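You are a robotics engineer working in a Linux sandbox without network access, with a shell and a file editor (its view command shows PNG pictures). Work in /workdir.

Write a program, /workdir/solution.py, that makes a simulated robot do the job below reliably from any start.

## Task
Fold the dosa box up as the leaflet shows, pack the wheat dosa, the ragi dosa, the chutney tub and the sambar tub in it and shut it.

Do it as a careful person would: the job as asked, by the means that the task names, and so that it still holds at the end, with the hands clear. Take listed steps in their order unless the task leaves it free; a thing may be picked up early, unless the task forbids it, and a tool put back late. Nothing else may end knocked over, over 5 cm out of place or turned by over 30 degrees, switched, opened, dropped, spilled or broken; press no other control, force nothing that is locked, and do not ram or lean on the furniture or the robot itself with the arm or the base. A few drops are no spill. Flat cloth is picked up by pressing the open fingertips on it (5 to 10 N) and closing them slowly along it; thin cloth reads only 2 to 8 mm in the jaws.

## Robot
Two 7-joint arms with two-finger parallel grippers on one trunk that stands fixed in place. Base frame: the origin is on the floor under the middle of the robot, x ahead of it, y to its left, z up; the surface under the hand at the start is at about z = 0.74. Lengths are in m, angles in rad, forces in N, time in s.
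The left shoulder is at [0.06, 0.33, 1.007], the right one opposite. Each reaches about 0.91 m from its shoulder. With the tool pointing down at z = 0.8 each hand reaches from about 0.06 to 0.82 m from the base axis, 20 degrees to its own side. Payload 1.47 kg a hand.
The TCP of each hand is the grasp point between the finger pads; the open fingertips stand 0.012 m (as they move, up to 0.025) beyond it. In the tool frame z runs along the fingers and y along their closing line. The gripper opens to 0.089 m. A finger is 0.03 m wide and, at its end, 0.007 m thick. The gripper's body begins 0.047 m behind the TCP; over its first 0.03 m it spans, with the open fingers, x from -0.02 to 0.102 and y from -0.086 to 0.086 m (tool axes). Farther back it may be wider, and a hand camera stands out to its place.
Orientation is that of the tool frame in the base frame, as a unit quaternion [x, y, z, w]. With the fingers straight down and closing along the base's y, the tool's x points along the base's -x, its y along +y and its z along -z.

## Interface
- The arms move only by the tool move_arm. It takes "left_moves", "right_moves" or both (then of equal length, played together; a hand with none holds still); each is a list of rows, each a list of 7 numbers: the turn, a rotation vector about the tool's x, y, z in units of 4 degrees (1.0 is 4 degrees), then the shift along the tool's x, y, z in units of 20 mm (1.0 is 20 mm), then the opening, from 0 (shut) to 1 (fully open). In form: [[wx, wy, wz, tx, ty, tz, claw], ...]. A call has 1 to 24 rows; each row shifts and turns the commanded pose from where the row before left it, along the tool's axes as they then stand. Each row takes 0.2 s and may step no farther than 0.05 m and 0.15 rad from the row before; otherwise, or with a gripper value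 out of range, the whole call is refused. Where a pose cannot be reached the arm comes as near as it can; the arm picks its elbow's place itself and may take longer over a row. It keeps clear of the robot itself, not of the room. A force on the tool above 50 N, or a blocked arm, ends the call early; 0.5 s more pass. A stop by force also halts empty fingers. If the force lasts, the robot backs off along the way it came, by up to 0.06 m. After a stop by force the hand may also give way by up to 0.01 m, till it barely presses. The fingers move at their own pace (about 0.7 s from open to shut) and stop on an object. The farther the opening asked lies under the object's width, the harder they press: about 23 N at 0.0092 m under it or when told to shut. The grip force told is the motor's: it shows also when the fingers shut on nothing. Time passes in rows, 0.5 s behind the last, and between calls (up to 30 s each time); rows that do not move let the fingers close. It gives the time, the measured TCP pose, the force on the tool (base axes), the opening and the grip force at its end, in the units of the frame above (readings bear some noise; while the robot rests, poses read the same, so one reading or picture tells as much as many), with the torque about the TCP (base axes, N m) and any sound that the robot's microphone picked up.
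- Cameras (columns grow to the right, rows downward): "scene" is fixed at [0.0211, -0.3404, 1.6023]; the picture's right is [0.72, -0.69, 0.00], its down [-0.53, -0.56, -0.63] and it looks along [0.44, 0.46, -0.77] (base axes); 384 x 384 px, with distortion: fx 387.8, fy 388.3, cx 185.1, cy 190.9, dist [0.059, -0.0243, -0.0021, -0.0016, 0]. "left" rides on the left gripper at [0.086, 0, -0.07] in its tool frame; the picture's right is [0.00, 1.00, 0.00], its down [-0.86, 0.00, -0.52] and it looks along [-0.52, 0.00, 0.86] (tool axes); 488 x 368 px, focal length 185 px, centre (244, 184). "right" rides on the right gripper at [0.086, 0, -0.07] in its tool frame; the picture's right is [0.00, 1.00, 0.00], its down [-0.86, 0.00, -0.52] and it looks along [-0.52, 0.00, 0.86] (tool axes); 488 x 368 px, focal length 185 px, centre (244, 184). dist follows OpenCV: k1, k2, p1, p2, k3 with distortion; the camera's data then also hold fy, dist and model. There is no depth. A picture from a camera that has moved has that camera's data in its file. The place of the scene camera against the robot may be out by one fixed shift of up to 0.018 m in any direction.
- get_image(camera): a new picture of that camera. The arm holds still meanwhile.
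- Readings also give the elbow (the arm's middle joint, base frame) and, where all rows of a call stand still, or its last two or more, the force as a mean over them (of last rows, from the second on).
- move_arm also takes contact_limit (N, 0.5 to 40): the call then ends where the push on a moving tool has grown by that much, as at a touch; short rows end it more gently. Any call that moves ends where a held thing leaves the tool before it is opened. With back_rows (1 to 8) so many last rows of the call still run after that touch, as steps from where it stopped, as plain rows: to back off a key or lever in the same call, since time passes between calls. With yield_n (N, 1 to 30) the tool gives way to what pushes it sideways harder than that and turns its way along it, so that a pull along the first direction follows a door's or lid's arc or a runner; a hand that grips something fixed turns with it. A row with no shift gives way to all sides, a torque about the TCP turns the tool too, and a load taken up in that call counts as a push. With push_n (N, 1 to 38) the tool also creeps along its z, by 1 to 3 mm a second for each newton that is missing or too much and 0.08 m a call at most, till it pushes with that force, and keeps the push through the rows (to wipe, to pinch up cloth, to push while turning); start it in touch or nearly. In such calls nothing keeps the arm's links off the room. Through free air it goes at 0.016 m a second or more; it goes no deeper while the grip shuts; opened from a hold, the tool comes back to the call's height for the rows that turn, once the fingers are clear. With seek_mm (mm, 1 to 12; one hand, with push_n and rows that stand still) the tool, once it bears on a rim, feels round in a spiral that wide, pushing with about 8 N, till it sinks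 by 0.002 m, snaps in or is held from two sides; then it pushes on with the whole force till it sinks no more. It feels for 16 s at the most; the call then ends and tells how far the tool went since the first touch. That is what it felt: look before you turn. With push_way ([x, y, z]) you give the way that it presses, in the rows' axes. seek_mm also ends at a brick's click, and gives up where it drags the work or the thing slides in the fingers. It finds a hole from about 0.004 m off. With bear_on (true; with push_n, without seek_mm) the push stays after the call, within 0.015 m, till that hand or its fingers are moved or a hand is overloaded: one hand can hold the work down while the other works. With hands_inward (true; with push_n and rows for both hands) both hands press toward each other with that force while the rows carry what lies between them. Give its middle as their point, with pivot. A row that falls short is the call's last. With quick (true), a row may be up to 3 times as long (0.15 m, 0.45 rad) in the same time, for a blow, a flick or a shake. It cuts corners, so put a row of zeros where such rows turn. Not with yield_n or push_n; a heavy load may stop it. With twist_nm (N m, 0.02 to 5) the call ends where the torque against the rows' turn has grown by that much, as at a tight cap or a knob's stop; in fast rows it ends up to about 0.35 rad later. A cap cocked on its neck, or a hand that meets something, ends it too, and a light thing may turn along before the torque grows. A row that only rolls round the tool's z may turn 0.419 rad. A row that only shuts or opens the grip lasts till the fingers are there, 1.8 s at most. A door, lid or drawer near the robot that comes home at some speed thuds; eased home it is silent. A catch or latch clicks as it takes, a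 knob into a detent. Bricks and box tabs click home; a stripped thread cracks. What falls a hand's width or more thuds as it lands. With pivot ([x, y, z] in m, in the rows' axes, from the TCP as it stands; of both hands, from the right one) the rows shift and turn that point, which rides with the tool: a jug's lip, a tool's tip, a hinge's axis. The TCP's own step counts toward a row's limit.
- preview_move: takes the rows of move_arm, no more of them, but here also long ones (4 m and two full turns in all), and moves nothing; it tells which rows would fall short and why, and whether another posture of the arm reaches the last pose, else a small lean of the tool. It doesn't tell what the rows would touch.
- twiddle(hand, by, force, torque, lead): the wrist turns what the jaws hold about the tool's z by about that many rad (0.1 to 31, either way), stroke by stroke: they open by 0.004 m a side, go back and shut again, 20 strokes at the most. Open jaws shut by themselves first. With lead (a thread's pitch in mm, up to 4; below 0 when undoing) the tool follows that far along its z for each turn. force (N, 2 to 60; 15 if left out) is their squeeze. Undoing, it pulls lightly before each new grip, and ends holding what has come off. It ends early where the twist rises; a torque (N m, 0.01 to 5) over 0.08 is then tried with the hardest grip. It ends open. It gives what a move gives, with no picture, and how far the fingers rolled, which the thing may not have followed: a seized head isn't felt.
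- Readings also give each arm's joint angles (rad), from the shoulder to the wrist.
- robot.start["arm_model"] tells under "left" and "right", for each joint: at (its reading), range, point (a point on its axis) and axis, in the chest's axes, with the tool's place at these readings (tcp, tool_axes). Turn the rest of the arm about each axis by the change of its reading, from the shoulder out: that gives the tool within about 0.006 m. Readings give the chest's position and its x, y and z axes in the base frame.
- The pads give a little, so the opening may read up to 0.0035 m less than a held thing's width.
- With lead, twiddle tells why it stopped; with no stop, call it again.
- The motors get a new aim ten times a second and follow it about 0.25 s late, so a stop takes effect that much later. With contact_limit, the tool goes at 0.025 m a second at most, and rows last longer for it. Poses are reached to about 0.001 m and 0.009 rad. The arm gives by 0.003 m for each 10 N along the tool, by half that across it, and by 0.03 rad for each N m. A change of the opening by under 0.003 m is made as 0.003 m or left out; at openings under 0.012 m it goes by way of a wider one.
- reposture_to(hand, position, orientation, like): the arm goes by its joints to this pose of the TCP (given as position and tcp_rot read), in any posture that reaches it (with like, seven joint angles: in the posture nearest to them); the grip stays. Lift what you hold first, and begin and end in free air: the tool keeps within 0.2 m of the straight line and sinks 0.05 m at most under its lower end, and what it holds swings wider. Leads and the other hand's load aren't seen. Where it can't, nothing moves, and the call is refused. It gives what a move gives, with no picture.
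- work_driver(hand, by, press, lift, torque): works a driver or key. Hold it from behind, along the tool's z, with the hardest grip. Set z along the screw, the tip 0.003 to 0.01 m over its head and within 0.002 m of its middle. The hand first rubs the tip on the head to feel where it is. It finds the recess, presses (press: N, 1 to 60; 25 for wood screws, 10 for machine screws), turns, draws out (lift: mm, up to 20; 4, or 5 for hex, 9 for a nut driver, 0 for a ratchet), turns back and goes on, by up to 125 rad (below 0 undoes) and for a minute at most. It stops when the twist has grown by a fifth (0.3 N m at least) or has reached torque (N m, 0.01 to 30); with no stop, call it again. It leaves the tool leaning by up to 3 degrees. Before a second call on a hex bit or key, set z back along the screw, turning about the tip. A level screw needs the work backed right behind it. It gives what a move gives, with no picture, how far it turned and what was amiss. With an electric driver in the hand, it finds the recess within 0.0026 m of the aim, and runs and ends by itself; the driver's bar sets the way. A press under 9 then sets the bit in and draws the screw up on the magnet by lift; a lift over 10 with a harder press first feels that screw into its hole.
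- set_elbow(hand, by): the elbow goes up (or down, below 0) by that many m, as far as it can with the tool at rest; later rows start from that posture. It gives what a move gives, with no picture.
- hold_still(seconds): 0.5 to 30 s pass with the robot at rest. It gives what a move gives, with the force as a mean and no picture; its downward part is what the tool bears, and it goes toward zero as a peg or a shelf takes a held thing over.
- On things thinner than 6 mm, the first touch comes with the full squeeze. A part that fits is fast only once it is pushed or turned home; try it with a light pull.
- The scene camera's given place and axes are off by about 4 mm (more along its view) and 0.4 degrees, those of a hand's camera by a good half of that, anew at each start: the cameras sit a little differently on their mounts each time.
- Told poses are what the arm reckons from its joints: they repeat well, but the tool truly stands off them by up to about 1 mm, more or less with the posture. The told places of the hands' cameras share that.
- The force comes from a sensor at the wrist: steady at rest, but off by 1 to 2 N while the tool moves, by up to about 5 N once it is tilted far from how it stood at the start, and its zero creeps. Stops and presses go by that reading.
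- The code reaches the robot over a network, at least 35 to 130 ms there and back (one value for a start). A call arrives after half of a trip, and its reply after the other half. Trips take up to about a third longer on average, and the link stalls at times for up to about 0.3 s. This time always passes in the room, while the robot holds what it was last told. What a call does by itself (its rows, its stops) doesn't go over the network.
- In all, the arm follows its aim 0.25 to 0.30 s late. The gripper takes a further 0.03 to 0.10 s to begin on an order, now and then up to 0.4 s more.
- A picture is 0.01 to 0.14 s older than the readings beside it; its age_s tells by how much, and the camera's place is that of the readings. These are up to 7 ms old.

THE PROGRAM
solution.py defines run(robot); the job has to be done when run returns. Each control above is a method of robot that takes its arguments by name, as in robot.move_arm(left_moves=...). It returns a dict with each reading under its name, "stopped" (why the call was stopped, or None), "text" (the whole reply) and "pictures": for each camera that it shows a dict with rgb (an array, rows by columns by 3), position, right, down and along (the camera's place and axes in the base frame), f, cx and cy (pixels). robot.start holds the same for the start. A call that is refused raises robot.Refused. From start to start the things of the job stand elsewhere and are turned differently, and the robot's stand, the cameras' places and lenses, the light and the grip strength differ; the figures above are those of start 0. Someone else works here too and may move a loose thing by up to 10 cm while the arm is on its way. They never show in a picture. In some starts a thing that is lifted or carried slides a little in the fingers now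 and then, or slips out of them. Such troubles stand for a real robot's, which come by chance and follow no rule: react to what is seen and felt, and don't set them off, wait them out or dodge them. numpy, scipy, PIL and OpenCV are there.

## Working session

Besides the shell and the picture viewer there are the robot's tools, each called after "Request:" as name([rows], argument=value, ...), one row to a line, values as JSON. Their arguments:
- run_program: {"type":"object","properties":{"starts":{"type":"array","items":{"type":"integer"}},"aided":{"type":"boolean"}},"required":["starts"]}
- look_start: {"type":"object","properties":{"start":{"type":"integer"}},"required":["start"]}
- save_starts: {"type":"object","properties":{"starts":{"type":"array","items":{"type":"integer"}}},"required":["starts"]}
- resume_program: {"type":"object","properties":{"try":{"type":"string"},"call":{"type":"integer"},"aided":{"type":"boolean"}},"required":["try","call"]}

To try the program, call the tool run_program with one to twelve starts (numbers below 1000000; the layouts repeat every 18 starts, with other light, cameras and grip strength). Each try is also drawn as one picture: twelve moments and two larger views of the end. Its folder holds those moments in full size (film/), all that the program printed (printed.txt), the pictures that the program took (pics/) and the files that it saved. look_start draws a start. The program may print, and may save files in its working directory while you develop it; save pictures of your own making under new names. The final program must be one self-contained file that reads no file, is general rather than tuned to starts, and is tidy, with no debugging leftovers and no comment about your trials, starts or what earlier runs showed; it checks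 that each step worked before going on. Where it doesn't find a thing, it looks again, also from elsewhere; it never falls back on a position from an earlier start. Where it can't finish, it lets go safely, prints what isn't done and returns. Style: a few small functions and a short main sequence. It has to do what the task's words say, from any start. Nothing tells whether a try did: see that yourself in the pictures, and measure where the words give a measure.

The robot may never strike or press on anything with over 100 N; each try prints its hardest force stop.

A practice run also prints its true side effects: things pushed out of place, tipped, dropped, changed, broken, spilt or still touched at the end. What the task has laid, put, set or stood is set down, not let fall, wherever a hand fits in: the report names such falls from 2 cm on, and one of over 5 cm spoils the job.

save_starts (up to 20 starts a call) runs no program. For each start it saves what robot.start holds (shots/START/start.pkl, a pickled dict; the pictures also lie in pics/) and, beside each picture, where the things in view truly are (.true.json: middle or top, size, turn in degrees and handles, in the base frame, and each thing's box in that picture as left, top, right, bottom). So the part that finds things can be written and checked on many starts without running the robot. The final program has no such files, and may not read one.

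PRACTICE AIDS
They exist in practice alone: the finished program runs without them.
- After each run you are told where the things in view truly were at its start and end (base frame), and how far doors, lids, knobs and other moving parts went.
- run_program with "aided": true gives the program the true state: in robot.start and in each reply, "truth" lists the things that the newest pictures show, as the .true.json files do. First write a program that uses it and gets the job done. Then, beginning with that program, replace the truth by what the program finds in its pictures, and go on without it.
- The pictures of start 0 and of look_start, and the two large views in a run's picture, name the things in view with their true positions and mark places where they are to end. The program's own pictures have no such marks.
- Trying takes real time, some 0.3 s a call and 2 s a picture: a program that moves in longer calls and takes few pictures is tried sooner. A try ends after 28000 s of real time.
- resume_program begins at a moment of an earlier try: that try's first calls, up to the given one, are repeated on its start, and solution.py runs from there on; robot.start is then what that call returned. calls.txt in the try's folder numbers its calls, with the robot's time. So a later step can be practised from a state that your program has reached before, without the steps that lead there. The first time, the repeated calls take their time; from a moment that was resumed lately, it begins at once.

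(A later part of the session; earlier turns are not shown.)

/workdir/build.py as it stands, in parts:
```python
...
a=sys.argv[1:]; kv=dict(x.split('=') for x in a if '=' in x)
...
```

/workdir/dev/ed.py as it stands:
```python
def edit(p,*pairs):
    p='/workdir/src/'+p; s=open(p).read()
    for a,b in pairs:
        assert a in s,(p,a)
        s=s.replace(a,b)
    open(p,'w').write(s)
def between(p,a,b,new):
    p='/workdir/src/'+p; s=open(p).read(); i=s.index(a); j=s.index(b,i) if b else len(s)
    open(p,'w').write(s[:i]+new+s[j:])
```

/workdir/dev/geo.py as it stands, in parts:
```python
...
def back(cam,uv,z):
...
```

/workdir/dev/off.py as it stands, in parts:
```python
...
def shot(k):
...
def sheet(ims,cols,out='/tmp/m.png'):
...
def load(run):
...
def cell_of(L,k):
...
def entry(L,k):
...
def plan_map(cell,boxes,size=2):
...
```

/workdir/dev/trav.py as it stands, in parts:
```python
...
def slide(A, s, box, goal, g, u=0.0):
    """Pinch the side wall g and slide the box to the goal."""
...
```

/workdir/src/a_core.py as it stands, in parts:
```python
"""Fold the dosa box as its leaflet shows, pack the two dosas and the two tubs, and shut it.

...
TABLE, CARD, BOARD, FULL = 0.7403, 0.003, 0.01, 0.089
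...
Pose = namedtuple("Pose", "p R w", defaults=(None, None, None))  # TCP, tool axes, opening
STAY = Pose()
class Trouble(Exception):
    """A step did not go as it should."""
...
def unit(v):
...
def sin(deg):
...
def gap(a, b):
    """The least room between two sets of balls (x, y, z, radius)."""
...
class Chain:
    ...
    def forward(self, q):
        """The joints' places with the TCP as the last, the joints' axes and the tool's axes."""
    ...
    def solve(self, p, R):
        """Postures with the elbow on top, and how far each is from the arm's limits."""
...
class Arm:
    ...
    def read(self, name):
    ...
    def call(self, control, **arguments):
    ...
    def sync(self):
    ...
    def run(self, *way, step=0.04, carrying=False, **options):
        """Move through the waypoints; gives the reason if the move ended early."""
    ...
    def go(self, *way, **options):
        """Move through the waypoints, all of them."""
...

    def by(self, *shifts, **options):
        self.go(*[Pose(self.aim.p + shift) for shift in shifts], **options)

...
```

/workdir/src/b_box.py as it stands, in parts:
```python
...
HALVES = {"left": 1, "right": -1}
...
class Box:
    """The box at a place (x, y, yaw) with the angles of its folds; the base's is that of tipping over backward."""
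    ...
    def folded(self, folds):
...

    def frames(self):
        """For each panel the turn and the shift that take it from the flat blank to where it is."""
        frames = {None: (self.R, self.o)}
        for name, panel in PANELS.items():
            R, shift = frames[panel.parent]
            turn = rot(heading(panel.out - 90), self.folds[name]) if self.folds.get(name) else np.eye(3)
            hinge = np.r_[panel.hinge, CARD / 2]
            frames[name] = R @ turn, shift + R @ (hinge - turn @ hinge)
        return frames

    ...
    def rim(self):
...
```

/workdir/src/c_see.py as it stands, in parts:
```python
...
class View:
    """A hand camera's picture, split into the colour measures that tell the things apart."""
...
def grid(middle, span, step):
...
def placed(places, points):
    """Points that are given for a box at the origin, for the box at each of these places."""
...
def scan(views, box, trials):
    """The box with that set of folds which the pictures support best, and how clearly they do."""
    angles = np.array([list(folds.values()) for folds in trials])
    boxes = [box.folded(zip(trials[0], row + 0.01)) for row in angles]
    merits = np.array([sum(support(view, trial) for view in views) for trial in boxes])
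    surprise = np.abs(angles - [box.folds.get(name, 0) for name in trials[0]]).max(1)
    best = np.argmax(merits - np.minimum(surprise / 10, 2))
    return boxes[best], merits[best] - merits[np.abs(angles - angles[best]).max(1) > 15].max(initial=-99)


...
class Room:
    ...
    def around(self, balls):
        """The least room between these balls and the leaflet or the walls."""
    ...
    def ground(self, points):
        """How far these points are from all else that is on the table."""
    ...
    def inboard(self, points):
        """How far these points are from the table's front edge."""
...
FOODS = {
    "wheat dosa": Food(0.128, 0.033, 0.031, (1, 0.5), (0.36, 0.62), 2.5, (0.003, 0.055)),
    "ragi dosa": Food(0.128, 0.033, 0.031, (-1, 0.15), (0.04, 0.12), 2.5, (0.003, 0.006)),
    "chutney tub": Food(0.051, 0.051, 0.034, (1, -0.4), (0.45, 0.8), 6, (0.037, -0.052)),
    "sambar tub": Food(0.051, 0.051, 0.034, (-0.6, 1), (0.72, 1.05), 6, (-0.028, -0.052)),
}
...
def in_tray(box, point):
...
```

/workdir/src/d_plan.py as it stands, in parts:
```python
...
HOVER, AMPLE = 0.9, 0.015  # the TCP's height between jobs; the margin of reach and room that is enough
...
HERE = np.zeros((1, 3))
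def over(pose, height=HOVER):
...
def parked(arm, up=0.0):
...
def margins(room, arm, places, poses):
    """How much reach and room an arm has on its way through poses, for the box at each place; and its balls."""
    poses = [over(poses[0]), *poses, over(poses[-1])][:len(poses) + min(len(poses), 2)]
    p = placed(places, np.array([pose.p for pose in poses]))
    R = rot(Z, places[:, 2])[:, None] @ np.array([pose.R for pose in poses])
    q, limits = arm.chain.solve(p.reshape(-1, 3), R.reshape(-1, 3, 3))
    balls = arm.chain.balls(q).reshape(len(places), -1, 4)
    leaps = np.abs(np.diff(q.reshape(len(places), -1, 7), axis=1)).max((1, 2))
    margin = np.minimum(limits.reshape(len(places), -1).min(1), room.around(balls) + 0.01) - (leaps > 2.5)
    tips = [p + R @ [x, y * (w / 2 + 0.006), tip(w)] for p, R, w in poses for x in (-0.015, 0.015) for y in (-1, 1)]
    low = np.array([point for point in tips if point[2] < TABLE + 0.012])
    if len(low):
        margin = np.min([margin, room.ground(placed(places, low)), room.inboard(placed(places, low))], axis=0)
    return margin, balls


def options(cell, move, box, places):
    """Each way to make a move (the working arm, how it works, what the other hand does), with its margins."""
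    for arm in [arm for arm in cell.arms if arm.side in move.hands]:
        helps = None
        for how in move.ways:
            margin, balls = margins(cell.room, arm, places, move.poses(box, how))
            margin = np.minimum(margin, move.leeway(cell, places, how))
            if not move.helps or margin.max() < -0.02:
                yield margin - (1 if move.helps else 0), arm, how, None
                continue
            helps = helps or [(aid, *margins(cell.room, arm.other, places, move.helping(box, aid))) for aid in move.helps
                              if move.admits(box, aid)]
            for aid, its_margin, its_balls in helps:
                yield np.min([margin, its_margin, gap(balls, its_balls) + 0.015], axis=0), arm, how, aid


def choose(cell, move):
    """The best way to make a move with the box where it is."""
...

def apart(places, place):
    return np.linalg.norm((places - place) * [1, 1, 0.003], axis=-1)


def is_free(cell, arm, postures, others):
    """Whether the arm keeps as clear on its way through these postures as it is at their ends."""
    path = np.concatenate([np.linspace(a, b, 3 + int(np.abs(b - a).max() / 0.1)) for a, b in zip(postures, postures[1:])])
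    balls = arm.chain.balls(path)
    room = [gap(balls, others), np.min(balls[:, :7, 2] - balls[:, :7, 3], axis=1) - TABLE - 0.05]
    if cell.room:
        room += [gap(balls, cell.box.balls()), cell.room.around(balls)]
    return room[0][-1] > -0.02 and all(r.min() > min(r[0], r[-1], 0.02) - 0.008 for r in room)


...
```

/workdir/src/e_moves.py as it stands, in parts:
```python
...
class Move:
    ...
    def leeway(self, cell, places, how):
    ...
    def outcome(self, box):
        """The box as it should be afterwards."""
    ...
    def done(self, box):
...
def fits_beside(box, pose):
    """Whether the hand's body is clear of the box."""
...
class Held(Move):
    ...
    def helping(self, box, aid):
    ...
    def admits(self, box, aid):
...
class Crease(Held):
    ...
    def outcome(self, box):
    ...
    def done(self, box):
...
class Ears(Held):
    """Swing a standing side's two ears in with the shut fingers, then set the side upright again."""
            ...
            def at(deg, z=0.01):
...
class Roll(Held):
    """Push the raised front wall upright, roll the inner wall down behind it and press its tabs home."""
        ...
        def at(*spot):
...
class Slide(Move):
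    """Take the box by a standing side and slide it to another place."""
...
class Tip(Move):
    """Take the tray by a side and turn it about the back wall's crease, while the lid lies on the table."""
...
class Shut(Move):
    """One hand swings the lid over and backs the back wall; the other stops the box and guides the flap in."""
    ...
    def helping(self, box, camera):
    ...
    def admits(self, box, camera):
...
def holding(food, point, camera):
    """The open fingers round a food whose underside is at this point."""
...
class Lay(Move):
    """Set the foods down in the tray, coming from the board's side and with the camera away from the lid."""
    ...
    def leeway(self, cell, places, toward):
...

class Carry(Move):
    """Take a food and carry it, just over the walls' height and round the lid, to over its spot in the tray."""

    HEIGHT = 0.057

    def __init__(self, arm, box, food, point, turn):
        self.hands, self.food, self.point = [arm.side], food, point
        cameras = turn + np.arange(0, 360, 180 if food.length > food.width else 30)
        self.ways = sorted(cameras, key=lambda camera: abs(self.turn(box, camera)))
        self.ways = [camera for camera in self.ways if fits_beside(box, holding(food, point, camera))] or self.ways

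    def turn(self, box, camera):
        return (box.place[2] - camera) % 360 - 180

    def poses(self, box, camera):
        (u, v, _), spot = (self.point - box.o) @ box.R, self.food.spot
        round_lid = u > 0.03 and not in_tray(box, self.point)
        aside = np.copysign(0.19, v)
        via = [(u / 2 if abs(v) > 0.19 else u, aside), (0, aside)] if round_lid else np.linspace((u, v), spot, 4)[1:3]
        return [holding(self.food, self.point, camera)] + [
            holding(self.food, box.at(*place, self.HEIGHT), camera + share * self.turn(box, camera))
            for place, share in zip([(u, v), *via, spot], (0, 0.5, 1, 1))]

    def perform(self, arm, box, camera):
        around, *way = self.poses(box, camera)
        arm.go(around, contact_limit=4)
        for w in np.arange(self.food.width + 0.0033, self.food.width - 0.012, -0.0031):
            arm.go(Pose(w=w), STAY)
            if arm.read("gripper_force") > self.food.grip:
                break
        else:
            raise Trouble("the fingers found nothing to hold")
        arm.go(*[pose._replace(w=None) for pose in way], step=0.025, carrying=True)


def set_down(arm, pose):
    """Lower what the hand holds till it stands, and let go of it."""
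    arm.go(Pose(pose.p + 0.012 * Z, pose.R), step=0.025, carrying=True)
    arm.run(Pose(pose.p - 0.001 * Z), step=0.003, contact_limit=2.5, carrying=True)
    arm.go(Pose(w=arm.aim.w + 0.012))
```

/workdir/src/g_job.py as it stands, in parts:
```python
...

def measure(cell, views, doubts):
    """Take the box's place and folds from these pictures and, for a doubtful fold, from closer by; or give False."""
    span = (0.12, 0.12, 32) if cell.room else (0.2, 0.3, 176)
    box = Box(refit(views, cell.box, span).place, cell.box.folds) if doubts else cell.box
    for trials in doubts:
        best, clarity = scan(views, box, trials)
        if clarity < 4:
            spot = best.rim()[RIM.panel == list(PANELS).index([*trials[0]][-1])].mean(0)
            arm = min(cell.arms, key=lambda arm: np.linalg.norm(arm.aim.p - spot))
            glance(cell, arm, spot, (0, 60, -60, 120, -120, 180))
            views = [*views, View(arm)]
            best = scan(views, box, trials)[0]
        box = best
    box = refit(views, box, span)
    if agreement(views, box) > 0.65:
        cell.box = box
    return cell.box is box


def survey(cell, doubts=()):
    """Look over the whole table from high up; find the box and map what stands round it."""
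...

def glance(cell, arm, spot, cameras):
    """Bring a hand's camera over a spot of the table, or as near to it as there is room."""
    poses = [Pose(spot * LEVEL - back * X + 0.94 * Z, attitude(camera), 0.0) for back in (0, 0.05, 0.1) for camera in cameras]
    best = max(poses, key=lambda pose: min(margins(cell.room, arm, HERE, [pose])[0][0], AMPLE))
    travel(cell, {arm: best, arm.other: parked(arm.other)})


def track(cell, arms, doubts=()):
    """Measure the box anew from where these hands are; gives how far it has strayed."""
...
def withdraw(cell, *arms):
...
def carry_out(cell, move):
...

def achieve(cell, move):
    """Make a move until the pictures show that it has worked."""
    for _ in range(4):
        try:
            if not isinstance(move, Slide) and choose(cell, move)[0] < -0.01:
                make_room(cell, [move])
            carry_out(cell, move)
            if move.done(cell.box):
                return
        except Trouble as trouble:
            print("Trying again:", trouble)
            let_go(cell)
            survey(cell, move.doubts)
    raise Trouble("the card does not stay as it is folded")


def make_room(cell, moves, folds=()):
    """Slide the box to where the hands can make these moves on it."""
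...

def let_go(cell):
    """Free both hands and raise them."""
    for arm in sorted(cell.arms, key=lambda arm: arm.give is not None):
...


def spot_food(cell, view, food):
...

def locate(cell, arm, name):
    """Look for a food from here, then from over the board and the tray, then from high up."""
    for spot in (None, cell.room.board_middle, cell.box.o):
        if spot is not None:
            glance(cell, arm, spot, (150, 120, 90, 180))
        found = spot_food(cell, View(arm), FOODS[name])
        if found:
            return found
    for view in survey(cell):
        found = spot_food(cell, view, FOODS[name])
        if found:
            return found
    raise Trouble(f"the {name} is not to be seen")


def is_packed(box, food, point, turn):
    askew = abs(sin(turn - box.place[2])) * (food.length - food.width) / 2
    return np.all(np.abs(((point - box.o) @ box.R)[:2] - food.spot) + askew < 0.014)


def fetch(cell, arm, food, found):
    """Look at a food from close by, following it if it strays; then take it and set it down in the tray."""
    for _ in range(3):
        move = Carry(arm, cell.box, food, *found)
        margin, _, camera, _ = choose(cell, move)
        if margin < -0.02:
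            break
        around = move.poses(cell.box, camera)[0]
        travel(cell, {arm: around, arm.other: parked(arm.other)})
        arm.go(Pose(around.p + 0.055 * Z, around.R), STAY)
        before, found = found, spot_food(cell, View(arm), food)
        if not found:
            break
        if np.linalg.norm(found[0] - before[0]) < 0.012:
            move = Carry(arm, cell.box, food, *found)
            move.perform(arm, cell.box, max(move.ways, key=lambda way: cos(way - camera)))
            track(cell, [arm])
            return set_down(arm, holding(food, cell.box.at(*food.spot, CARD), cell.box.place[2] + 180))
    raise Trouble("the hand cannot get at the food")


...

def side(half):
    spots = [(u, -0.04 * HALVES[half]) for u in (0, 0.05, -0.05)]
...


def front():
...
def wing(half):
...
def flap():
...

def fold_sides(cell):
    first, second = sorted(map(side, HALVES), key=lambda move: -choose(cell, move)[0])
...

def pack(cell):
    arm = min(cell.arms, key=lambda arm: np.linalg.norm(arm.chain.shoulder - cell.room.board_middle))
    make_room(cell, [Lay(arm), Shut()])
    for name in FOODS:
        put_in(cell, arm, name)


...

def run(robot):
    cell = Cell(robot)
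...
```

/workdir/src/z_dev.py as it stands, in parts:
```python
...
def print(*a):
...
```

```bash
cd /workdir && cat > /tmp/e.py <<'E'
exec(open('dev/ed.py').read())
edit('c_see.py',("row + 0.01))","row + 0.01 * (row != 90)))"))
between('d_plan.py','def is_free(',None,'''def is_free(cell, arm, postures, others, least):
    """Whether the arm keeps as clear on its way through these postures as it is at their ends."""
    path = np.concatenate([np.linspace(a, b, 3 + int(np.abs(b - a).max() / 0.1)) for a, b in zip(postures, postures[1:])])
    balls = arm.chain.balls(path)
    room = [gap(balls, others), np.min(balls[:, :7, 2] - balls[:, :7, 3], axis=1) - TABLE - 0.05]
    if cell.room:
        room += [gap(balls, cell.box.balls()), cell.room.around(balls)]
    return room[0][-1] > least and all(r.min() > min(r[0], r[-1], 0.02) - 0.008 for r in room)


def posture(arm, pose):
    return arm.chain.solve(pose.p[None], pose.R[None])[0][0]


def route(cell, arm, now, goal, least):
    """Postures that lead an arm from where it now is to a goal, straight or drawn in toward its shoulder; or None."""
    start, ways = now[arm], [[goal]]
    for up in (0, 0.1):
        rest = posture(arm, parked(arm, up))
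        for turns in ((start[0], goal[0]), (rest[0], rest[0])):
            early, late = (np.r_[turn, rest[1:6], q[6]] for turn, q in zip(turns, (start, goal)))
            ways += [[early, goal], [late, goal], [early, late, goal]]
    others = arm.other.chain.balls(now[arm.other][None])[0]
    return next((way for way in ways if is_free(cell, arm, [start, *way], others, least)), None)


def routes(cell, goals):
    """The steps (arm, posture) that bring the arms to these postures past each other."""
    start = {arm: arm.read("joint angles") for arm in cell.arms}
    final = gap(*[arm.chain.balls(q[None])[0] for arm, q in {**start, **goals}.items()])
    aside = [(arm, np.r_[posture(arm, parked(arm))[:6], start[arm][6]]) for arm in goals]
    for least, first, order in product((min(final, 0.02) - 0.005, -0.02), ([], *[[step] for step in aside], aside), (1, -1)):
        now, steps = dict(start), []
        for arm, goal in first + list(goals.items())[::order]:
            way = route(cell, arm, now, goal, least)
            if way is None:
                break
            steps += [(arm, q) for q in way]
            now[arm] = goal
        else:
            return steps
    raise Trouble("the arms find no free way")


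def travel(cell, goals):
    """Bring hands over their poses, high enough to clear the box."""
    height = max(HOVER, cell.box.rim()[:, 2].max() + 0.05)
    for arm in goals:
        if arm.aim.p[2] < height - 0.005:
            arm.go(over(arm.aim, height))
    for left in (2, 1, 0):
        try:
            for arm, q in routes(cell, {arm: posture(arm, over(pose, height)) for arm, pose in goals.items()}):
                arm.reposture(q)
            break
        except Trouble:
            if not left:
                raise
            for arm in cell.arms:
                arm.run(Pose(arm.aim.p + 0.06 * unit(parked(arm, 0.1).p - arm.aim.p)))
    for arm, pose in goals.items():
        if abs(arm.aim.w - pose.w) > 0.002:
            arm.go(Pose(w=pose.w))
''')
edit('a_core.py',('''    def by(self''','''    def reposture(self, q):
        if np.abs(q - self.read("joint angles")).max() > 0.03:
            points, _, tool = self.chain.forward(q[None])
            self.call("reposture_to", hand=self.side, position=points[0, 7].tolist(),
                      orientation=Rot.from_matrix(tool[0]).as_quat().tolist(), like=q.tolist())
            self.sync()

    def by(self'''))
between('e_moves.py','class Carry(',None,'''class Carry(Move):
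    """Take a food and carry it, a little over the walls' height and round the lid, to over its spot in the tray."""

    HEIGHT = 0.068

    def __init__(self, arm, box, food, point, turn):
        self.hands, self.food, self.point = [arm.side], food, point
        cameras = turn + np.array([0, 180]) if food.length > food.width else box.place[2] + np.arange(0, 360, 30)
        cameras = [camera for camera in cameras if fits_beside(box, holding(food, point, camera))] or cameras
        ways = [(camera, (box.place[2] + 180 - camera) % 360 - back) for camera in cameras for back in (0, 360)]
        self.ways = sorted([way for way in ways if abs(way[1]) < 300], key=lambda way: abs(way[1]))

    def poses(self, box, how):
        (u, v, _), spot, (camera, turn) = (self.point - box.o) @ box.R, self.food.spot, how
        round_lid = u > 0.03 and not in_tray(box, self.point)
        aside = np.copysign(0.19, v)
        via = [(u / 2 if abs(v) > 0.19 else u, aside), (0, aside)] if round_lid else np.linspace((u, v), spot, 4)[1:3]
        return [holding(self.food, self.point, camera)] + [
            holding(self.food, box.at(*place, self.HEIGHT), camera + share * turn)
            for place, share in zip([(u, v), *via, spot], (0, 0.5, 1, 1))]

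    def grasp(self, arm, around):
        """Close the fingers in small steps, no further than it takes to hold the food."""
        arm.go(around, contact_limit=4)
        for w in np.arange(self.food.width + 0.0033, self.food.width - 0.012, -0.0031):
            arm.go(Pose(w=w), STAY)
            if arm.read("gripper_force") > self.food.grip:
                return
        raise Trouble("the fingers found nothing to hold")


def carry(arm, way):
    arm.go(*[pose._replace(w=None) for pose in way], step=0.025, carrying=True)


def set_down(arm, pose):
    """Lower what the hand holds till it stands, and let go of it."""
    carry(arm, [Pose(pose.p + 0.028 * Z, pose.R)])
    why = arm.run(Pose(pose.p - 0.001 * Z), step=0.003, contact_limit=2.5, carrying=True)
    if "left the tool" in (why or ""):
        raise Trouble("the food slipped out of the fingers")
    arm.go(Pose(w=arm.aim.w + 0.012))
''')
edit('g_job.py',("def glance(cell, arm, spot, cameras):","def glance(cell, arm, spot, cameras, z=0.94):"),("+ 0.94 * Z","+ z * Z"))
between('g_job.py','def locate(','def side(','''def locate(cell, arm, name):
    """Look for a food from here, then from over the board and the tray, then from high up."""
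    for spot, z in ((None, None), (cell.room.board_middle, 1.02), (cell.box.o, 0.94)):
        if z:
            glance(cell, arm, spot, (180, 150, 120, 90), z)
        found = spot_food(cell, View(arm), FOODS[name])
        if found:
            return found
    for view in survey(cell):
        found = spot_food(cell, view, FOODS[name])
        if found:
            return found
    raise Trouble(f"the {name} is not to be seen")


def is_packed(box, food, point, turn):
    askew = abs(sin(turn - box.place[2])) * (food.length - food.width) / 2
    return np.all(np.abs(((point - box.o) @ box.R)[:2] - food.spot) + askew < 0.014)


def approach(cell, arm, food, found):
    """Bring the open hand close over a food, following it if it strays; gives the move and its poses."""
    for _ in range(5):
        move = Carry(arm, cell.box, food, *found)
        margin, _, how, _ = choose(cell, move)
        way = move.poses(cell.box, how)
        near = Pose(way[0].p + 0.055 * Z, way[0].R)
        if margin < -0.02:
            break
        if np.linalg.norm(near.p - arm.aim.p) < 0.012 and np.trace(near.R.T @ arm.aim.R) > 2.9:
            return move, way
        travel(cell, {arm: way[0], arm.other: parked(arm.other)})
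        for pose in (near, over(near), over(near, 1.0)):
            arm.go(pose, STAY)
            found = spot_food(cell, View(arm), food)
            if found:
                break
        else:
            break
        arm.go(near)
    raise Trouble("the hand cannot get at the food")


def fetch(cell, arm, food, found):
    """Take a food and set it down in the tray; if the tray has strayed, put it back."""
    move, way = approach(cell, arm, food, found)
    move.grasp(arm, way[0])
    carry(arm, way[1:])
    before = cell.box
    if not measure(cell, [View(arm)]) or apart(cell.box.place, before.place) > 0.01:
        carry(arm, way[:0:-1])
        set_down(arm, way[0])
        raise Trouble("the box has strayed")
    set_down(arm, holding(food, cell.box.at(*food.spot, CARD), cell.box.place[2] + 180))
    withdraw(cell, arm)


def put_in(cell, arm, name):
    """Pack a food, until it has been set down in the tray and is seen lying at its spot."""
    for _ in range(6):
        try:
            fetch(cell, arm, FOODS[name], locate(cell, arm, name))
            track(cell, [arm])
            if is_packed(cell.box, FOODS[name], *locate(cell, arm, name)):
                return
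        except Trouble as trouble:
            print("Trying again:", trouble)
            let_go(cell)
            make_room(cell, [Lay(arm), Shut()])
    raise Trouble(f"the {name} does not get into the box")


''')
edit('g_job.py',("def measure(cell, views, doubts):","def measure(cell, views, doubts=()):"),
('''    for name in FOODS:
        put_in(cell, arm, name)
''','''    missing = list(FOODS)
    for _ in range(3):
        for name in missing:
            put_in(cell, arm, name)
        glance(cell, arm, cell.box.o, (cell.box.place[2] + 180,))
        track(cell, [arm])
        missing = [name for name, food in FOODS.items() if not is_packed(cell.box, food, *locate(cell, arm, name))]
        if not missing:
            return
    raise Trouble("the food does not stay in its places")
'''))
E
python /tmp/e.py; ./build.py; cat dev/plan_test.py | head -40; cat > /tmp/a.py <<'E'
exec(open('dev/off.py').read())
L=load('046_start1'); c=cell_of(L,max(L['states'])); e,V=entry(L,0)
print(c.box.place,c.room.front)
m=plan_map(c,[c.box]); m=cv2.resize(m,None,fx=368/m.shape[0],fy=368/m.shape[0])
cv2.imwrite('/tmp/m.png',np.hstack([V[0].rgb[...,::-1],V[1].rgb[...,::-1],m]))
for h in HALVES: 
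    mv=side(h); print(h,choose(c,mv)[0],[(a.side,how,round(margins(c.room,a,HERE,mv.poses(c.box,how))[0][0],3)) for a in c.arms for how in mv.ways])
E
python /tmp/a.py
```

```text
exec(open('/workdir/dev/off.py').read())
ims=[]
def show(c,moves):
    out=[]
    for m in moves:
        mg,arm,how,aid=choose(c,m); out.append('%s %.0f %s%s'%(getattr(m,'name',type(m).__name__),mg*1000,arm.side[0],how))
    print('    ',' | '.join(out))
for run in sys.argv[1:]:
    L=load(run); c=cell_of(L,1); boxes=[c.box]; t=time.time()
    print(run,c.box.place.round(3),'front',c.room.front); show(c,map(side,HALVES))
    try:
        first, second = sorted(map(side, HALVES), key=lambda move: -choose(c, move)[0])
        c.box=c.box.folded({first.name:87})
        moves=[front(), second, *map(Ears, HALVES), Roll()]
        g=place_for(c,moves,c.box.folded({second.name:87})); print('  A',g.round(3),'%.1fs'%(time.time()-t)); show(c,[Slide(c.box,g)])
        c.box=Box(g,c.box.folds); boxes.append(c.box); show(c,[second]); c.box=c.box.folded({second.name:87}); show(c,moves)
        c.box=c.box.folded({**Roll.LOCKED,'left back ear':83,'right back ear':83})
        moves=[flap(), *map(wing, HALVES), Tip(88, 36)]; t=time.time()
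        g=place_for(c,moves,c.box); print('  B',g.round(3),'%.1fs'%(time.time()-t)); show(c,[Slide(c.box,g)])
        c.box=Box(g,c.box.folds); boxes.append(c.box); show(c,moves[-1:]); c.box=c.box.folded({'base':32,'back wall':32}); show(c,moves[:-1]+[Tip(0)])
        c.box=c.box.folded({'base':0,'back wall':24,'left wing':87,'right wing':87,'flap':60})
        moves=[Lay(c.arms[1]),Shut()]; t=time.time()
        g=place_for(c,moves,c.box); print('  C',g.round(3),'%.1fs'%(time.time()-t)); show(c,[Slide(c.box,g)])
        c.box=Box(g,c.box.folds); boxes.append(c.box); show(c,moves)
    except Trouble as e: print('  TROUBLE',e)
    ims.append(plan_map(c,boxes))
sheet(ims,3)
[ 0.57095739  0.18125877 98.06879093] 0.41000000000000003
left -1.0256101113001441 [('left', (False, 0), np.float64(-0.031)), ('left', (True, 0), np.float64(-0.031)), ('left', (False, 0.035), np.float64(-0.026)), ('left', (True, 0.035), np.float64(-0.026)), ('left', (False, -0.035), np.float64(-0.035)), ('left', (True, -0.035), np.float64(-0.035)), ('right', (False, 0), np.float64(-0.031)), ('right', (True, 0), np.float64(-0.031)), ('right', (False, 0.035), np.float64(-0.026)), ('right', (True, 0.035), np.float64(-0.026)), ('right', (False, -0.035), np.float64(-0.035)), ('right', (True, -0.035), np.float64(-0.035))]
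right 0.00960951231574758 [('left', (False, 0), np.float64(-0.0)), ('left', (True, 0), np.float64(-0.0)), ('left', (False, 0.035), np.float64(0.01)), ('left', (True, 0.035), np.float64(0.01)), ('left', (False, -0.035), np.float64(-0.012)), ('left', (True, -0.035), np.float64(-0.012)), ('right', (False, 0), np.float64(-8.636)), ('right', (True, 0), np.float64(-8.636)), ('right', (False, 0.035), np.float64(-8.831)), ('right', (True, 0.035), np.float64(-8.83)), ('right', (False, -0.035), np.float64(-8.456)), ('right', (True, -0.035), np.float64(-8.455))]
```

View /tmp/m.png

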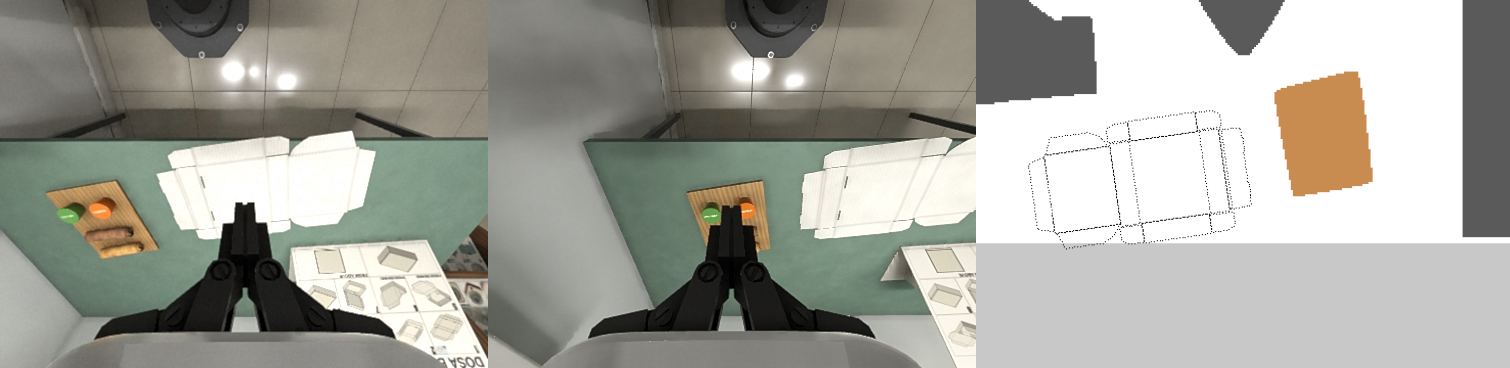

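```bash
cd /workdir && sed -i "s/c.box=c.box.folded({\*\*Roll.LOCKED,/c.box=Roll().outcome(c.box).folded({/; s/(getattr(m,'name',type(m).__name__),mg\*1000,arm.side\[0\],how)/(getattr(m,'name',type(m).__name__),mg*1000,arm.side[0],'')/; s/'back wall':24/'back wall':30/" dev/plan_test.py && python dev/plan_test.py 046_start1 052_start8 047_start6; cat > /tmp/a.py <<'E'
exec(open('dev/off.py').read())
L=load('046_start1'); c=cell_of(L,max(L['states']))
b=Box(folds={'left side':87,'right side':87})
places=grid(np.array([.58,.15,0]),(.12,.3,180),(.03,.05,15))
ok=np.minimum(c.room.ground(placed(places,b.rim()[::4]-b.o)),c.room.inboard(placed(places, np.array([0 * X, 0.2 * X]))) - 0.06)>0
places=places[ok]; print(len(places))
M={}
for n,m in dict(front=front(),left=side('left'),el=Ears('left'),er=Ears('right'),roll=Roll()).items():
    M[n]=np.max([o[0] for o in options(c,m,b,places)],0); i=M[n].argmax(); print(n,(M[n]>0).sum(),places[i],M[n][i].round(3))
A=np.min(list(M.values()),0)
for i in np.argsort(-A)[:8]: print(places[i],{n:round(M[n][i]*1000) for n in M})
np.savez('/tmp/M.npz',places=places,**M)
E
time python /tmp/a.py
```

```text
046_start1 [ 0.571  0.181 98.069] front 0.41000000000000003
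     left side -1026 l | right side 10 l
  TROUBLE there is no room on the table to work on the box
052_start8 [ 0.389  0.204 -7.521] front 0.22000000000000003
     left side 27 l | right side 17 r
  A [  0.494   0.196 -34.521] 27.9s
     Slide 30 l
     right side 21 r
     front wall 15 l | right side 21 r | Ears 17 l | Ears 24 r | Roll 19 l
  B [  0.479   0.316 -64.521] 7.9s
     Slide 29 l
     Tip 33 l
     flap 29 r | left wing 16 l | right wing 22 r | Tip 26 l
  C [ 0.374  0.174 19.479] 2.9s
     Slide 29 l
     Lay -139 r | Shut 15 l
047_start6 [  0.507   0.193 -27.897] front 0.27
     left side 35 l | right side 24 r
  A [  0.514   0.2   -27.897] 24.7s
     Slide 55 l
     right side 26 r
     front wall 17 l | right side 26 r | Ears 17 l | Ears 20 r | Roll 19 l
  B [  0.41    0.336 -57.897] 6.3s
     Slide 43 l
     Tip 48 l
     flap 16 r | left wing 28 l | right wing 16 r | Tip 43 l
  C [ 0.35   0.186 20.103] 2.4s
     Slide 28 r
     Lay -102 r | Shut 15 l
384
front 58 [ 0.52  0.2  90.  ] 0.065
left 123 [0.58 0.2  0.  ] 0.061
el 40 [ 0.61  0.05 30.  ] 0.031
er 4 [   0.67    0.15 -150.  ] 0.017
roll 125 [ 0.55  0.2  90.  ] 0.024
[  0.55   0.25 -45.  ] {'front': -42, 'left': 30, 'el': 1, 'er': -35, 'roll': 19}
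[ 0.55  0.15 90.  ] {'front': 34, 'left': -49, 'el': -42, 'er': -57, 'roll': 24}
[  0.49   0.25 -90.  ] {'front': 39, 'left': 32, 'el': -59, 'er': -59, 'roll': 24}
[ 0.55  0.2  90.  ] {'front': 43, 'left': -49, 'el': -46, 'er': -61, 'roll': 24}
[  0.55   0.15 105.  ] {'front': 35, 'left': -42, 'el': -63, 'er': -33, 'roll': 24}
[ 0.55  0.1  45.  ] {'front': -42, 'left': 9, 'el': -35, 'er': -64, 'roll': 24}
[  0.52   0.25 -90.  ] {'front': 45, 'left': 32, 'el': -65, 'er': -43, 'roll': 24}
[ 0.58  0.2  90.  ] {'front': 21, 'left': -19, 'el': -45, 'er': -65, 'roll': 3}
real	2m3.219s
user	1m48.567s
sys	0m14.468s
```

```bash
cd /workdir && cat > /tmp/e.py <<'E'
exec(open('dev/ed.py').read())
edit('d_plan.py',('''    low = np.array([point for point in tips if point[2] < TABLE + 0.012])
    if len(low):
        margin = np.min([margin, room.ground(placed(places, low)), room.inboard(placed(places, low))], axis=0)
''','''    for height, room_at in ((0.012, room.ground), (0.006, room.inboard)):
        low = np.array([point for point in tips if point[2] < TABLE + height])
        if len(low):
            margin = np.minimum(margin, room_at(placed(places, low)))
'''))
E
python /tmp/e.py; cat > /tmp/a.py <<'E'
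exec(open('dev/off.py').read())
from multiprocessing import Pool
L=load('046_start1'); c=cell_of(L,max(L['states']))
c.box=c.box.folded({'right side':87})
b=Box(folds={'left side':87,'right side':87})
b2=Roll().outcome(b).folded({'left back ear':83,'right back ear':83})
b3=b2.folded({'back wall':30,'left wing':87,'right wing':87,'flap':60})
J=dict(left=(side('left'),b),el=(Ears('left'),b),er=(Ears('right'),b),front=(front(),b),roll=(Roll(),b),tip=(Tip(88,36),b2),lw=(wing('left'),b2),rw=(wing('right'),b2),flap=(flap(),b2),lay=(Lay(c.arms[1]),b3),shut=(Shut(),b3))
def one(n):
    m,b=J[n]
    places=grid(np.array([.56,.15,0]),(.09,.24,180),(.03,.04,15))
    ok=np.minimum(c.room.ground(placed(places,b.rim()[::4]-b.o)),c.room.inboard(placed(places, np.array([0 * X, 0.2 * X]))) - 0.06)>0
    places=places[ok]
    M=np.max([o[0] for o in options(c,m,b,places)],0)
    out=[]
    for yaw in np.unique(places[:,2]):
        s=places[:,2]==yaw; i=M[s].argmax()
        if M[s][i]>-.012: out.append('%d:(%.2f,%.2f)%d'%(yaw,*places[s][i][:2],M[s][i]*1000))
    return n+' '+' '.join(out).replace('0.','.')
print('\n'.join(Pool(2).map(one,J,1)))
E
OMP_NUM_THREADS=1 timeout 560 python /tmp/a.py
```

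```text
left -150:(.65,.11)-6 -105:(.53,.23)12 -90:(.50,.23)34 -75:(.47,.23)32 -60:(.47,.23)47 -45:(.50,.23)55 -30:(.50,.19)52 -15:(.53,.19)53 0:(.59,.19)62 15:(.59,.11)55 30:(.65,.07)56 45:(.56,.07)19 75:(.59,.11)-1 90:(.62,.11)21 105:(.65,.11)44 120:(.62,.11)46 135:(.62,.11)46 150:(.65,.11)38
el -60:(.47,.23)-10 -45:(.47,.23)9 -30:(.53,.19)20 -15:(.56,.23)17 0:(.59,.19)12 15:(.53,.03)16 30:(.59,.03)30 45:(.47,-.01)36 60:(.50,.15)29 75:(.47,.27)9 135:(.62,.11)-4
er -150:(.65,.15)19 -135:(.62,.19)11 -120:(.59,.27)-10 -105:(.53,.23)-4 -60:(.47,.23)-10 -45:(.47,.23)10 -30:(.47,.19)34 -15:(.47,.15)38 0:(.47,.11)23 15:(.47,.07)14 30:(.47,.03)13 45:(.47,-.01)19 60:(.47,-.01)-11
front -120:(.59,.23)17 -105:(.56,.23)53 -90:(.53,.27)44 -75:(.53,.23)31 -60:(.59,.27)13 -45:(.59,.23)-2 15:(.65,.15)12 30:(.65,.07)27 75:(.56,.19)59 90:(.53,.19)64 105:(.53,.19)42 120:(.59,.15)-6
roll -135:(.62,.19)-10 -120:(.59,.23)24 -105:(.53,.27)24 -90:(.53,.27)24 -75:(.53,.23)24 -60:(.47,.23)24 -45:(.53,.27)18 -30:(.50,.27)18 -15:(.47,.19)18 0:(.47,.11)18 15:(.62,.15)18 30:(.47,-.01)24 45:(.47,.23)24 60:(.47,.27)24 75:(.53,.23)24 90:(.47,.27)24 105:(.53,.19)24 120:(.59,.11)12
tip -135:(.62,.19)44 -120:(.65,.23)65 -105:(.65,.27)73 -90:(.50,.39)82 -75:(.47,.39)70 -60:(.59,.39)46 -45:(.53,.39)32 -30:(.47,.19)27 15:(.47,.11)26 30:(.50,-.01)47 45:(.56,.03)59 60:(.59,.03)71 75:(.47,.15)82 90:(.50,.27)82 105:(.65,.39)73 120:(.59,.03)66 135:(.62,.03)42
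lw -150:(.65,.23)42 -135:(.65,.31)35 -120:(.59,.31)26 -105:(.56,.23)26 -90:(.47,.23)9 -75:(.47,.31)12 -60:(.47,.35)22 -45:(.47,.31)6 -30:(.47,.27)5 -15:(.47,.15)13 0:(.47,.07)29 15:(.47,.03)40 30:(.47,-.01)30 45:(.47,-.01)11 60:(.47,-.01)6
rw -105:(.65,.27)4 -90:(.65,.27)14 -75:(.56,.27)31 -60:(.50,.39)15 -45:(.53,.23)14 -30:(.47,.23)18 -15:(.47,.15)0 90:(.47,-.01)-5 105:(.59,-.01)15 120:(.62,.03)32 135:(.65,.07)49 150:(.65,.07)41
flap -120:(.65,.23)25 -105:(.62,.35)34 -90:(.56,.39)34 -75:(.47,.39)34 -60:(.47,.27)30 45:(.47,-.01)14 60:(.47,-.01)34 75:(.47,.03)24 90:(.53,.03)34 105:(.59,.03)34 120:(.65,.03)25
lay -15:(.47,.15)16 0:(.47,.11)40 15:(.47,.15)23 30:(.47,.19)10 60:(.56,.07)15 75:(.50,.07)49 90:(.47,.07)60 105:(.53,.07)28
shut -135:(.62,.11)4 -120:(.59,.19)16 -105:(.56,.19)39 -90:(.53,.19)50 -75:(.50,.15)46 -60:(.47,.19)39 45:(.47,-.01)0 60:(.47,-.01)46 75:(.50,.03)52 90:(.56,.07)52 105:(.59,.07)52 120:(.59,.03)37 135:(.62,.03)-11
```

```bash
cd /workdir && cat > /tmp/e.py <<'E'
exec(open('dev/ed.py').read())
between('d_plan.py','def options(','def apart(','''def assess(cell, move, box, places):
    """For the box at each place the best margin of a move, and its working arm, its way and the other hand's aid."""
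    best, choices = np.full(len(places), -0.03), [(None, None, None)] * len(places)
    for arm in [arm for arm in cell.arms if arm.side in move.hands]:
        helps = None if move.helps else [(None, np.inf, None)]
        for how in move.ways:
            margin, balls = margins(cell.room, arm, places, move.poses(box, how))
            margin = np.minimum(margin, np.minimum(move.leeway(cell, places, how), 2 * AMPLE))
            if helps is None and np.any(margin > best):
                helps = [(aid, *margins(cell.room, arm.other, places, move.helping(box, aid)))
                         for aid in move.helps if move.admits(box, aid)]
            for aid, its_margin, its_balls in helps or []:
                both = np.minimum(margin, its_margin)
                for k in np.flatnonzero(both > best):
                    room = min(both[k], gap(balls[k], its_balls[k]) + 0.015) if move.helps else both[k]
                    if room > best[k]:
                        best[k], choices[k] = room, (arm, how, aid)
    return best, choices


def choose(cell, move):
    """The best way to make a move with the box where it is: its margin, arm, way and aid."""
    best, choices = assess(cell, move, cell.box, HERE)
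    return best[0], *choices[0]


def room_at(cell, places):
    """How much room the box has at each place; below zero also where it cannot slide there straight."""
    now, rim = cell.box.place, (cell.box.rim()[::4] - cell.box.o) @ cell.box.R
    swept = [cell.room.ground(placed(now + t * (places - now), rim)) for t in np.linspace(0, 1, 7)]
    room = np.minimum(swept[-1], cell.room.inboard(placed(places, np.array([0 * X, 0.2 * X]))) - 0.06)
    return np.where(np.min(swept, axis=0) < np.minimum(swept[0], 0) - 0.004, -1, room)


def best_place(cell, moves, places, known):
    """Of these places the one that best unites room for the moves with a short slide; and its merit."""
    box, room, cost = Box(folds=cell.box.folds), room_at(cell, places), 0.02 * apart(places, cell.box.place)
    merit, order = np.full(len(places), -0.02), np.argsort(cost)
    for some in np.array_split(order[room[order] > 0], np.sum(room > 0) // 60 + 1):
        margin = np.minimum(room[some], AMPLE)
        for move in moves:
            alive = margin - cost[some] > merit.max()
            some, margin = some[alive], margin[alive]
            new = [k for k in some if (move, *places[k]) not in known]
            if new:
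                known.update(zip([(move, *places[k]) for k in new], assess(cell, move, box, places[new])[0]))
            margin = np.minimum(margin, [known[(move, *places[k])] for k in some])
        merit[some] = margin - cost[some]
    return places[np.argmax(merit)], merit.max()


def place_for(cell, moves):
    """The nearest place at which the box can have these moves made, or as many of the first ones as can be."""
    step, known = np.array([0.03, 0.03, 12]), {}
    for count in range(len(moves), 0, -1):
        place, merit = best_place(cell, moves[:count], grid(cell.box.place, (0.24, 0.24, 108), step), known)
        for finer in (2, 4) if merit > -0.02 else ():
            place, merit = best_place(cell, moves[:count], grid(place, step / finer, step / finer), known)
        if merit > (0.002 if count > 1 else -0.015):
            return place
    raise Trouble("there is no room on the table to work on the box")


''')
edit('d_plan.py',("room_at in ((","clearance in (("),("room_at(placed(places, low))","clearance(placed(places, low))"))
between('g_job.py','def achieve(','def let_go','''def achieve(cell, move, later=()):
    """Make a move until the pictures show that it has worked; the later ones count if the box has to slide."""
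    for _ in range(4):
        try:
            if not isinstance(move, Slide) and cell.box.can_slide() and choose(cell, move)[0] < 0.002:
                make_room(cell, [move, *later])
            carry_out(cell, move)
            if move.done(cell.box):
                return
        except Trouble as trouble:
            print("Trying again:", trouble)
            let_go(cell)
            survey(cell, move.doubts)
    raise Trouble("the card does not stay as it is folded")


def make_room(cell, moves):
    """Slide the box to where the hands can make these moves on it."""
    for _ in range(4):
        survey(cell)
        goal = place_for(cell, moves)
        if apart(goal, cell.box.place) > 0.006:
            slides = [Slide(cell.box, cell.box.place + share * (goal - cell.box.place)) for share in (1, 0.7, 0.4)]
            achieve(cell, max(slides, key=lambda slide: min(choose(cell, slide)[0], 0)))
        if apart(goal, cell.box.place) < 0.012:
            return


def work(cell, moves):
    make_room(cell, moves)
    for k, move in enumerate(moves):
        achieve(cell, move, moves[k + 1:])


''')
between('g_job.py','def fold_sides(','def pack(','''def fold_tray(cell):
    first, second = sorted(map(side, HALVES), key=lambda move: -choose(cell, move)[0])
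    achieve(cell, first)
    work(cell, [second, *map(Ears, HALVES), front(), Roll()])


def fold_lid(cell):
    work(cell, [Tip(88, 36), *map(wing, HALVES), flap(), Tip(0)])


''')
between('g_job.py','STEPS =','def run(','''STEPS = {"find the blank": get_bearings, "fold the sides, the ears and the front wall": fold_tray,
         "fold the back wall, the wings and the flap": fold_lid, "pack the food": pack, "shut the lid": shut}


''')
edit('g_job.py',('''        way = move.poses(cell.box, how)
        near = Pose(way[0].p + 0.055 * Z, way[0].R)
        if margin < -0.02:
            break
''','''        if margin < -0.02:
            break
        way = move.poses(cell.box, how)
        near = Pose(way[0].p + 0.055 * Z, way[0].R)
'''))
edit('b_box.py',('''    def frames(self):''','''    def can_slide(self):
        """Whether a side stands up by which to take it."""
        return any(self.folds.get(half + " side", 0) > 70 for half in HALVES)

    def frames(self):'''))
E
python /tmp/e.py; cat > dev/plan_test.py <<'E'
exec(open('/workdir/dev/off.py').read())
from multiprocessing import Pool
def one(run):
    L=load(run); c=cell_of(L,min(k for k in L['states'] if k>0)); boxes=[c.box]; out=[run+' %s front %.2f\n  '%(c.box.place.round(2),c.room.front)]
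    def room(moves):
        for _ in range(4):
            t=time.time(); g=place_for(c,moves)
            if apart(g,c.box.place)>.006:
                S=[Slide(c.box,c.box.place+s*(g-c.box.place)) for s in (1,.7,.4)]; s=max(S,key=lambda s:min(choose(c,s)[0],0))
                out.append('[%.2f %.2f %.0f; %.0f %ds]'%(*s.goal,choose(c,s)[0]*1000,time.time()-t)); c.box=s.outcome(c.box); boxes.append(c.box)
            if apart(g,c.box.place)<.012: return
    def do(m,later=()):
        if c.box.can_slide() and choose(c,m)[0]<.002: room([m,*later])
        mg,arm,how,aid=choose(c,m); out.append('%s %.0f%s'%(getattr(m,'name',type(m).__name__),mg*1000,arm and arm.side[0])); c.box=m.outcome(c.box)
    def wk(ms):
        room(ms)
        for k,m in enumerate(ms): do(m,ms[k+1:])
    try:
        first, second = sorted(map(side, HALVES), key=lambda move: -choose(c, move)[0]); do(first)
        wk([second,*map(Ears,HALVES),front(),Roll()]); wk([Tip(88,36),*map(wing,HALVES),flap(),Tip(0)])
        arm=min(c.arms, key=lambda arm: np.linalg.norm(arm.chain.shoulder - c.room.board_middle))
        room([Lay(arm),Shut()])
        for n,f in FOODS.items():
            T=[p['truth'][n] for p in L['pics'] if n in p['truth']][0]
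            out.append('%s %.0f'%(n[:3],1000*choose(c,Carry(arm,c.box,f,np.r_[T['centre'][:2],.75],T['yaw']))[0]))
        do(Shut())
    except Trouble as e: out.append('TROUBLE %s'%e)
    print(' '.join(out),flush=True)
    return plan_map(c,boxes)
sheet(Pool(2).map(one,sys.argv[1:],1),3)
E
OMP_NUM_THREADS=1 timeout 570 python dev/plan_test.py 046_start1 052_start8 047_start6 052_start9
```

```text
052_start8 [ 0.39  0.2  -7.52] front 0.22
   left side 27l [0.49 0.20 -35; 30 17s] right side 21r Ears 17l Ears 24r front wall 15l Roll 19l [0.48 0.32 -65; 29 5s] Tip 30l left wing 16l right wing 22r flap 29r Tip 26l [0.37 0.17 19; 29 3s] whe 30 rag 30 chu 30 sam 30 Shut 15l
046_start1 [ 0.57  0.18 98.07] front 0.41
   right side 10l [0.50 0.03 20; 30 14s] left side 25l Ears 16l Ears 13r [0.50 0.10 80; 30 4s] front wall 16r Roll 24r [0.49 0.05 20; 30 6s] Tip 23l left wing 16l [0.59 -0.03 104; 30 4s] right wing 16l flap 30l Tip 30r [0.51 0.04 89; 30 1s] whe -30 rag 30 chu 30 sam 30 Shut 30l
047_start6 [  0.51   0.19 -27.9 ] front 0.27
   left side 30l [0.51 0.20 -28; 30 11s] right side 26r Ears 17l Ears 20r front wall 17l Roll 19l [0.44 0.36 -61; 28 5s] Tip 25l left wing 21l right wing 24r flap 17r Tip 25l [0.38 0.19 23; 28 2s] whe 25 rag 25 chu 21 sam 30 Shut 16l
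052_start9 [ 0.43  0.2  -2.11] front 0.28
   left side 30l [0.51 0.21 -29; 30 13s] right side 19r Ears 17l Ears 23r front wall 17l Roll 19l [0.44 0.35 -59; 30 4s] Tip 30l left wing 24l right wing 16r flap 15r Tip 30l [0.37 0.16 19; 28 2s] whe 30 rag 30 chu 30 sam 30 Shut 16l
```

```bash
cd /workdir && cat > /tmp/a.py <<'E'
exec(open('dev/off.py').read())
L=load('046_start1'); c=cell_of(L,1); c.box=Box((.51,.04,89),{'left side':90,'right side':90}); arm=c.arms[1]
T=[p['truth']['wheat dosa'] for p in L['pics'] if 'wheat dosa' in p['truth']][0]; print(T['centre'],T['yaw'])
m=Carry(arm,c.box,FOODS['wheat dosa'],np.r_[T['centre'][:2],.75],T['yaw'])
for how in m.ways:
    P=m.poses(c.box,how); P=[over(P[0])]+P; q,lim=arm.chain.solve(np.array([p.p for p in P]),np.array([p.R for p in P]))
    print(np.round(how),margins(c.room,arm,HERE,P)[0].round(3),lim.round(3),q[:,6].round(1),c.room.around(arm.chain.balls(q)).round(2))
import glob
for k in range(18):
    try: st,T=shot(k)
    except Exception: continue
    print(k,' '.join('%s(%.2f %.2f %d)'%(n[:3],*T[n]['centre'][:2],T[n]['yaw']+90*(n=='dosa box')) for n in ('dosa box',*FOODS) if n in T).replace('0.','.'))
E
python /tmp/a.py
```

```text
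[0.756, -0.179, 0.765] 103.0
[283. -14.] [-0.397] [-0.397 -0.002 -0.007  0.068  0.094  0.085] [1.6 1.6 1.6 1.8 2.1 2.3] [0.14 0.13 0.13 0.16 0.24 0.34]
[103. 166.] [-1.406] [-0.406 -0.002 -0.007  0.015  0.094  0.085] [-1.6 -1.6 -1.6 -2.9  2.1  2.3] [0.13 0.12 0.12 0.17 0.24 0.34]
[ 103. -194.] [-0.406] [-0.406 -0.002 -0.007  0.068  0.094  0.085] [-1.6 -1.6 -1.6  0.3  2.1  2.3] [0.13 0.12 0.12 0.12 0.24 0.34]
0 dos(.45 .21 -15) whe(.41 -.05 -161) rag(.43 -.12 -166) chu(.50 -.20 -164) sam(.41 -.22 -164)
1 dos(.57 .18 98) whe(.76 -.18 103) rag(.69 -.19 98) chu(.60 -.25 100) sam(.59 -.16 100)
2 dos(.45 .20 -33) whe(.58 -.20 70) rag(.52 -.17 65) chu(.41 -.18 67) sam(.45 -.10 67)
3 dos(.47 .21 -1) whe(.35 -.21 -15) rag(.37 -.14 -20) chu(.36 -.04 -18) sam(.45 -.07 -18)
4 dos(.55 .23 -13) whe(.57 -.08 157) rag(.54 -.14 152) chu(.54 -.25 154) sam(.46 -.21 154)
5 dos(.54 .16 6) whe(.43 -.05 -171) rag(.44 -.12 -176) chu(.49 -.21 -174) sam(.40 -.22 -174)
6 dos(.51 .19 -28) whe(.64 -.09 145) rag(.60 -.15 140) chu(.58 -.25 142) sam(.51 -.20 142)
7 dos(.48 .21 -32) whe(.47 -.07 -165) rag(.49 -.13 -170) chu(.55 -.22 -168) sam(.46 -.23 -168)
8 dos(.39 .20 -7) whe(.36 -.10 -105) rag(.43 -.12 -110) chu(.53 -.10 -108) sam(.50 -.19 -108)
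9 dos(.43 .20 -2) whe(.49 -.23 17) rag(.47 -.16 12) chu(.41 -.08 14) sam(.49 -.06 14)
10 dos(.43 .11 -12) whe(.51 -.38 12) rag(.50 -.31 7) chu(.44 -.23 9) sam(.53 -.21 9)
11 dos(.49 .18 2) whe(.43 -.22 -13) rag(.45 -.15 -18) chu(.43 -.05 -16) sam(.52 -.07 -16)
12 dos(.47 .20 -3) whe(.43 -.06 -155) rag(.45 -.12 -160) chu(.53 -.19 -158) sam(.45 -.23 -158)
13 dos(.46 .16 -12) whe(.50 -.25 -6) rag(.51 -.18 -11) chu(.48 -.08 -9) sam(.57 -.10 -9)
14 dos(.44 .01 5) whe(.51 -.37 51) rag(.46 -.32 46) chu(.36 -.29 48) sam(.42 -.22 48)
15 dos(.49 .16 -10) whe(.54 -.18 93) rag(.47 -.18 88) chu(.37 -.22 90) sam(.37 -.13 90)
16 dos(.44 .14 -16) whe(.35 -.20 -114) rag(.42 -.23 -119) chu(.52 -.23 -117) sam(.48 -.31 -117)
17 dos(.52 .20 -28) whe(.40 -.22 -34) rag(.44 -.17 -39) chu(.46 -.06 -37) sam(.53 -.12 -37)
```

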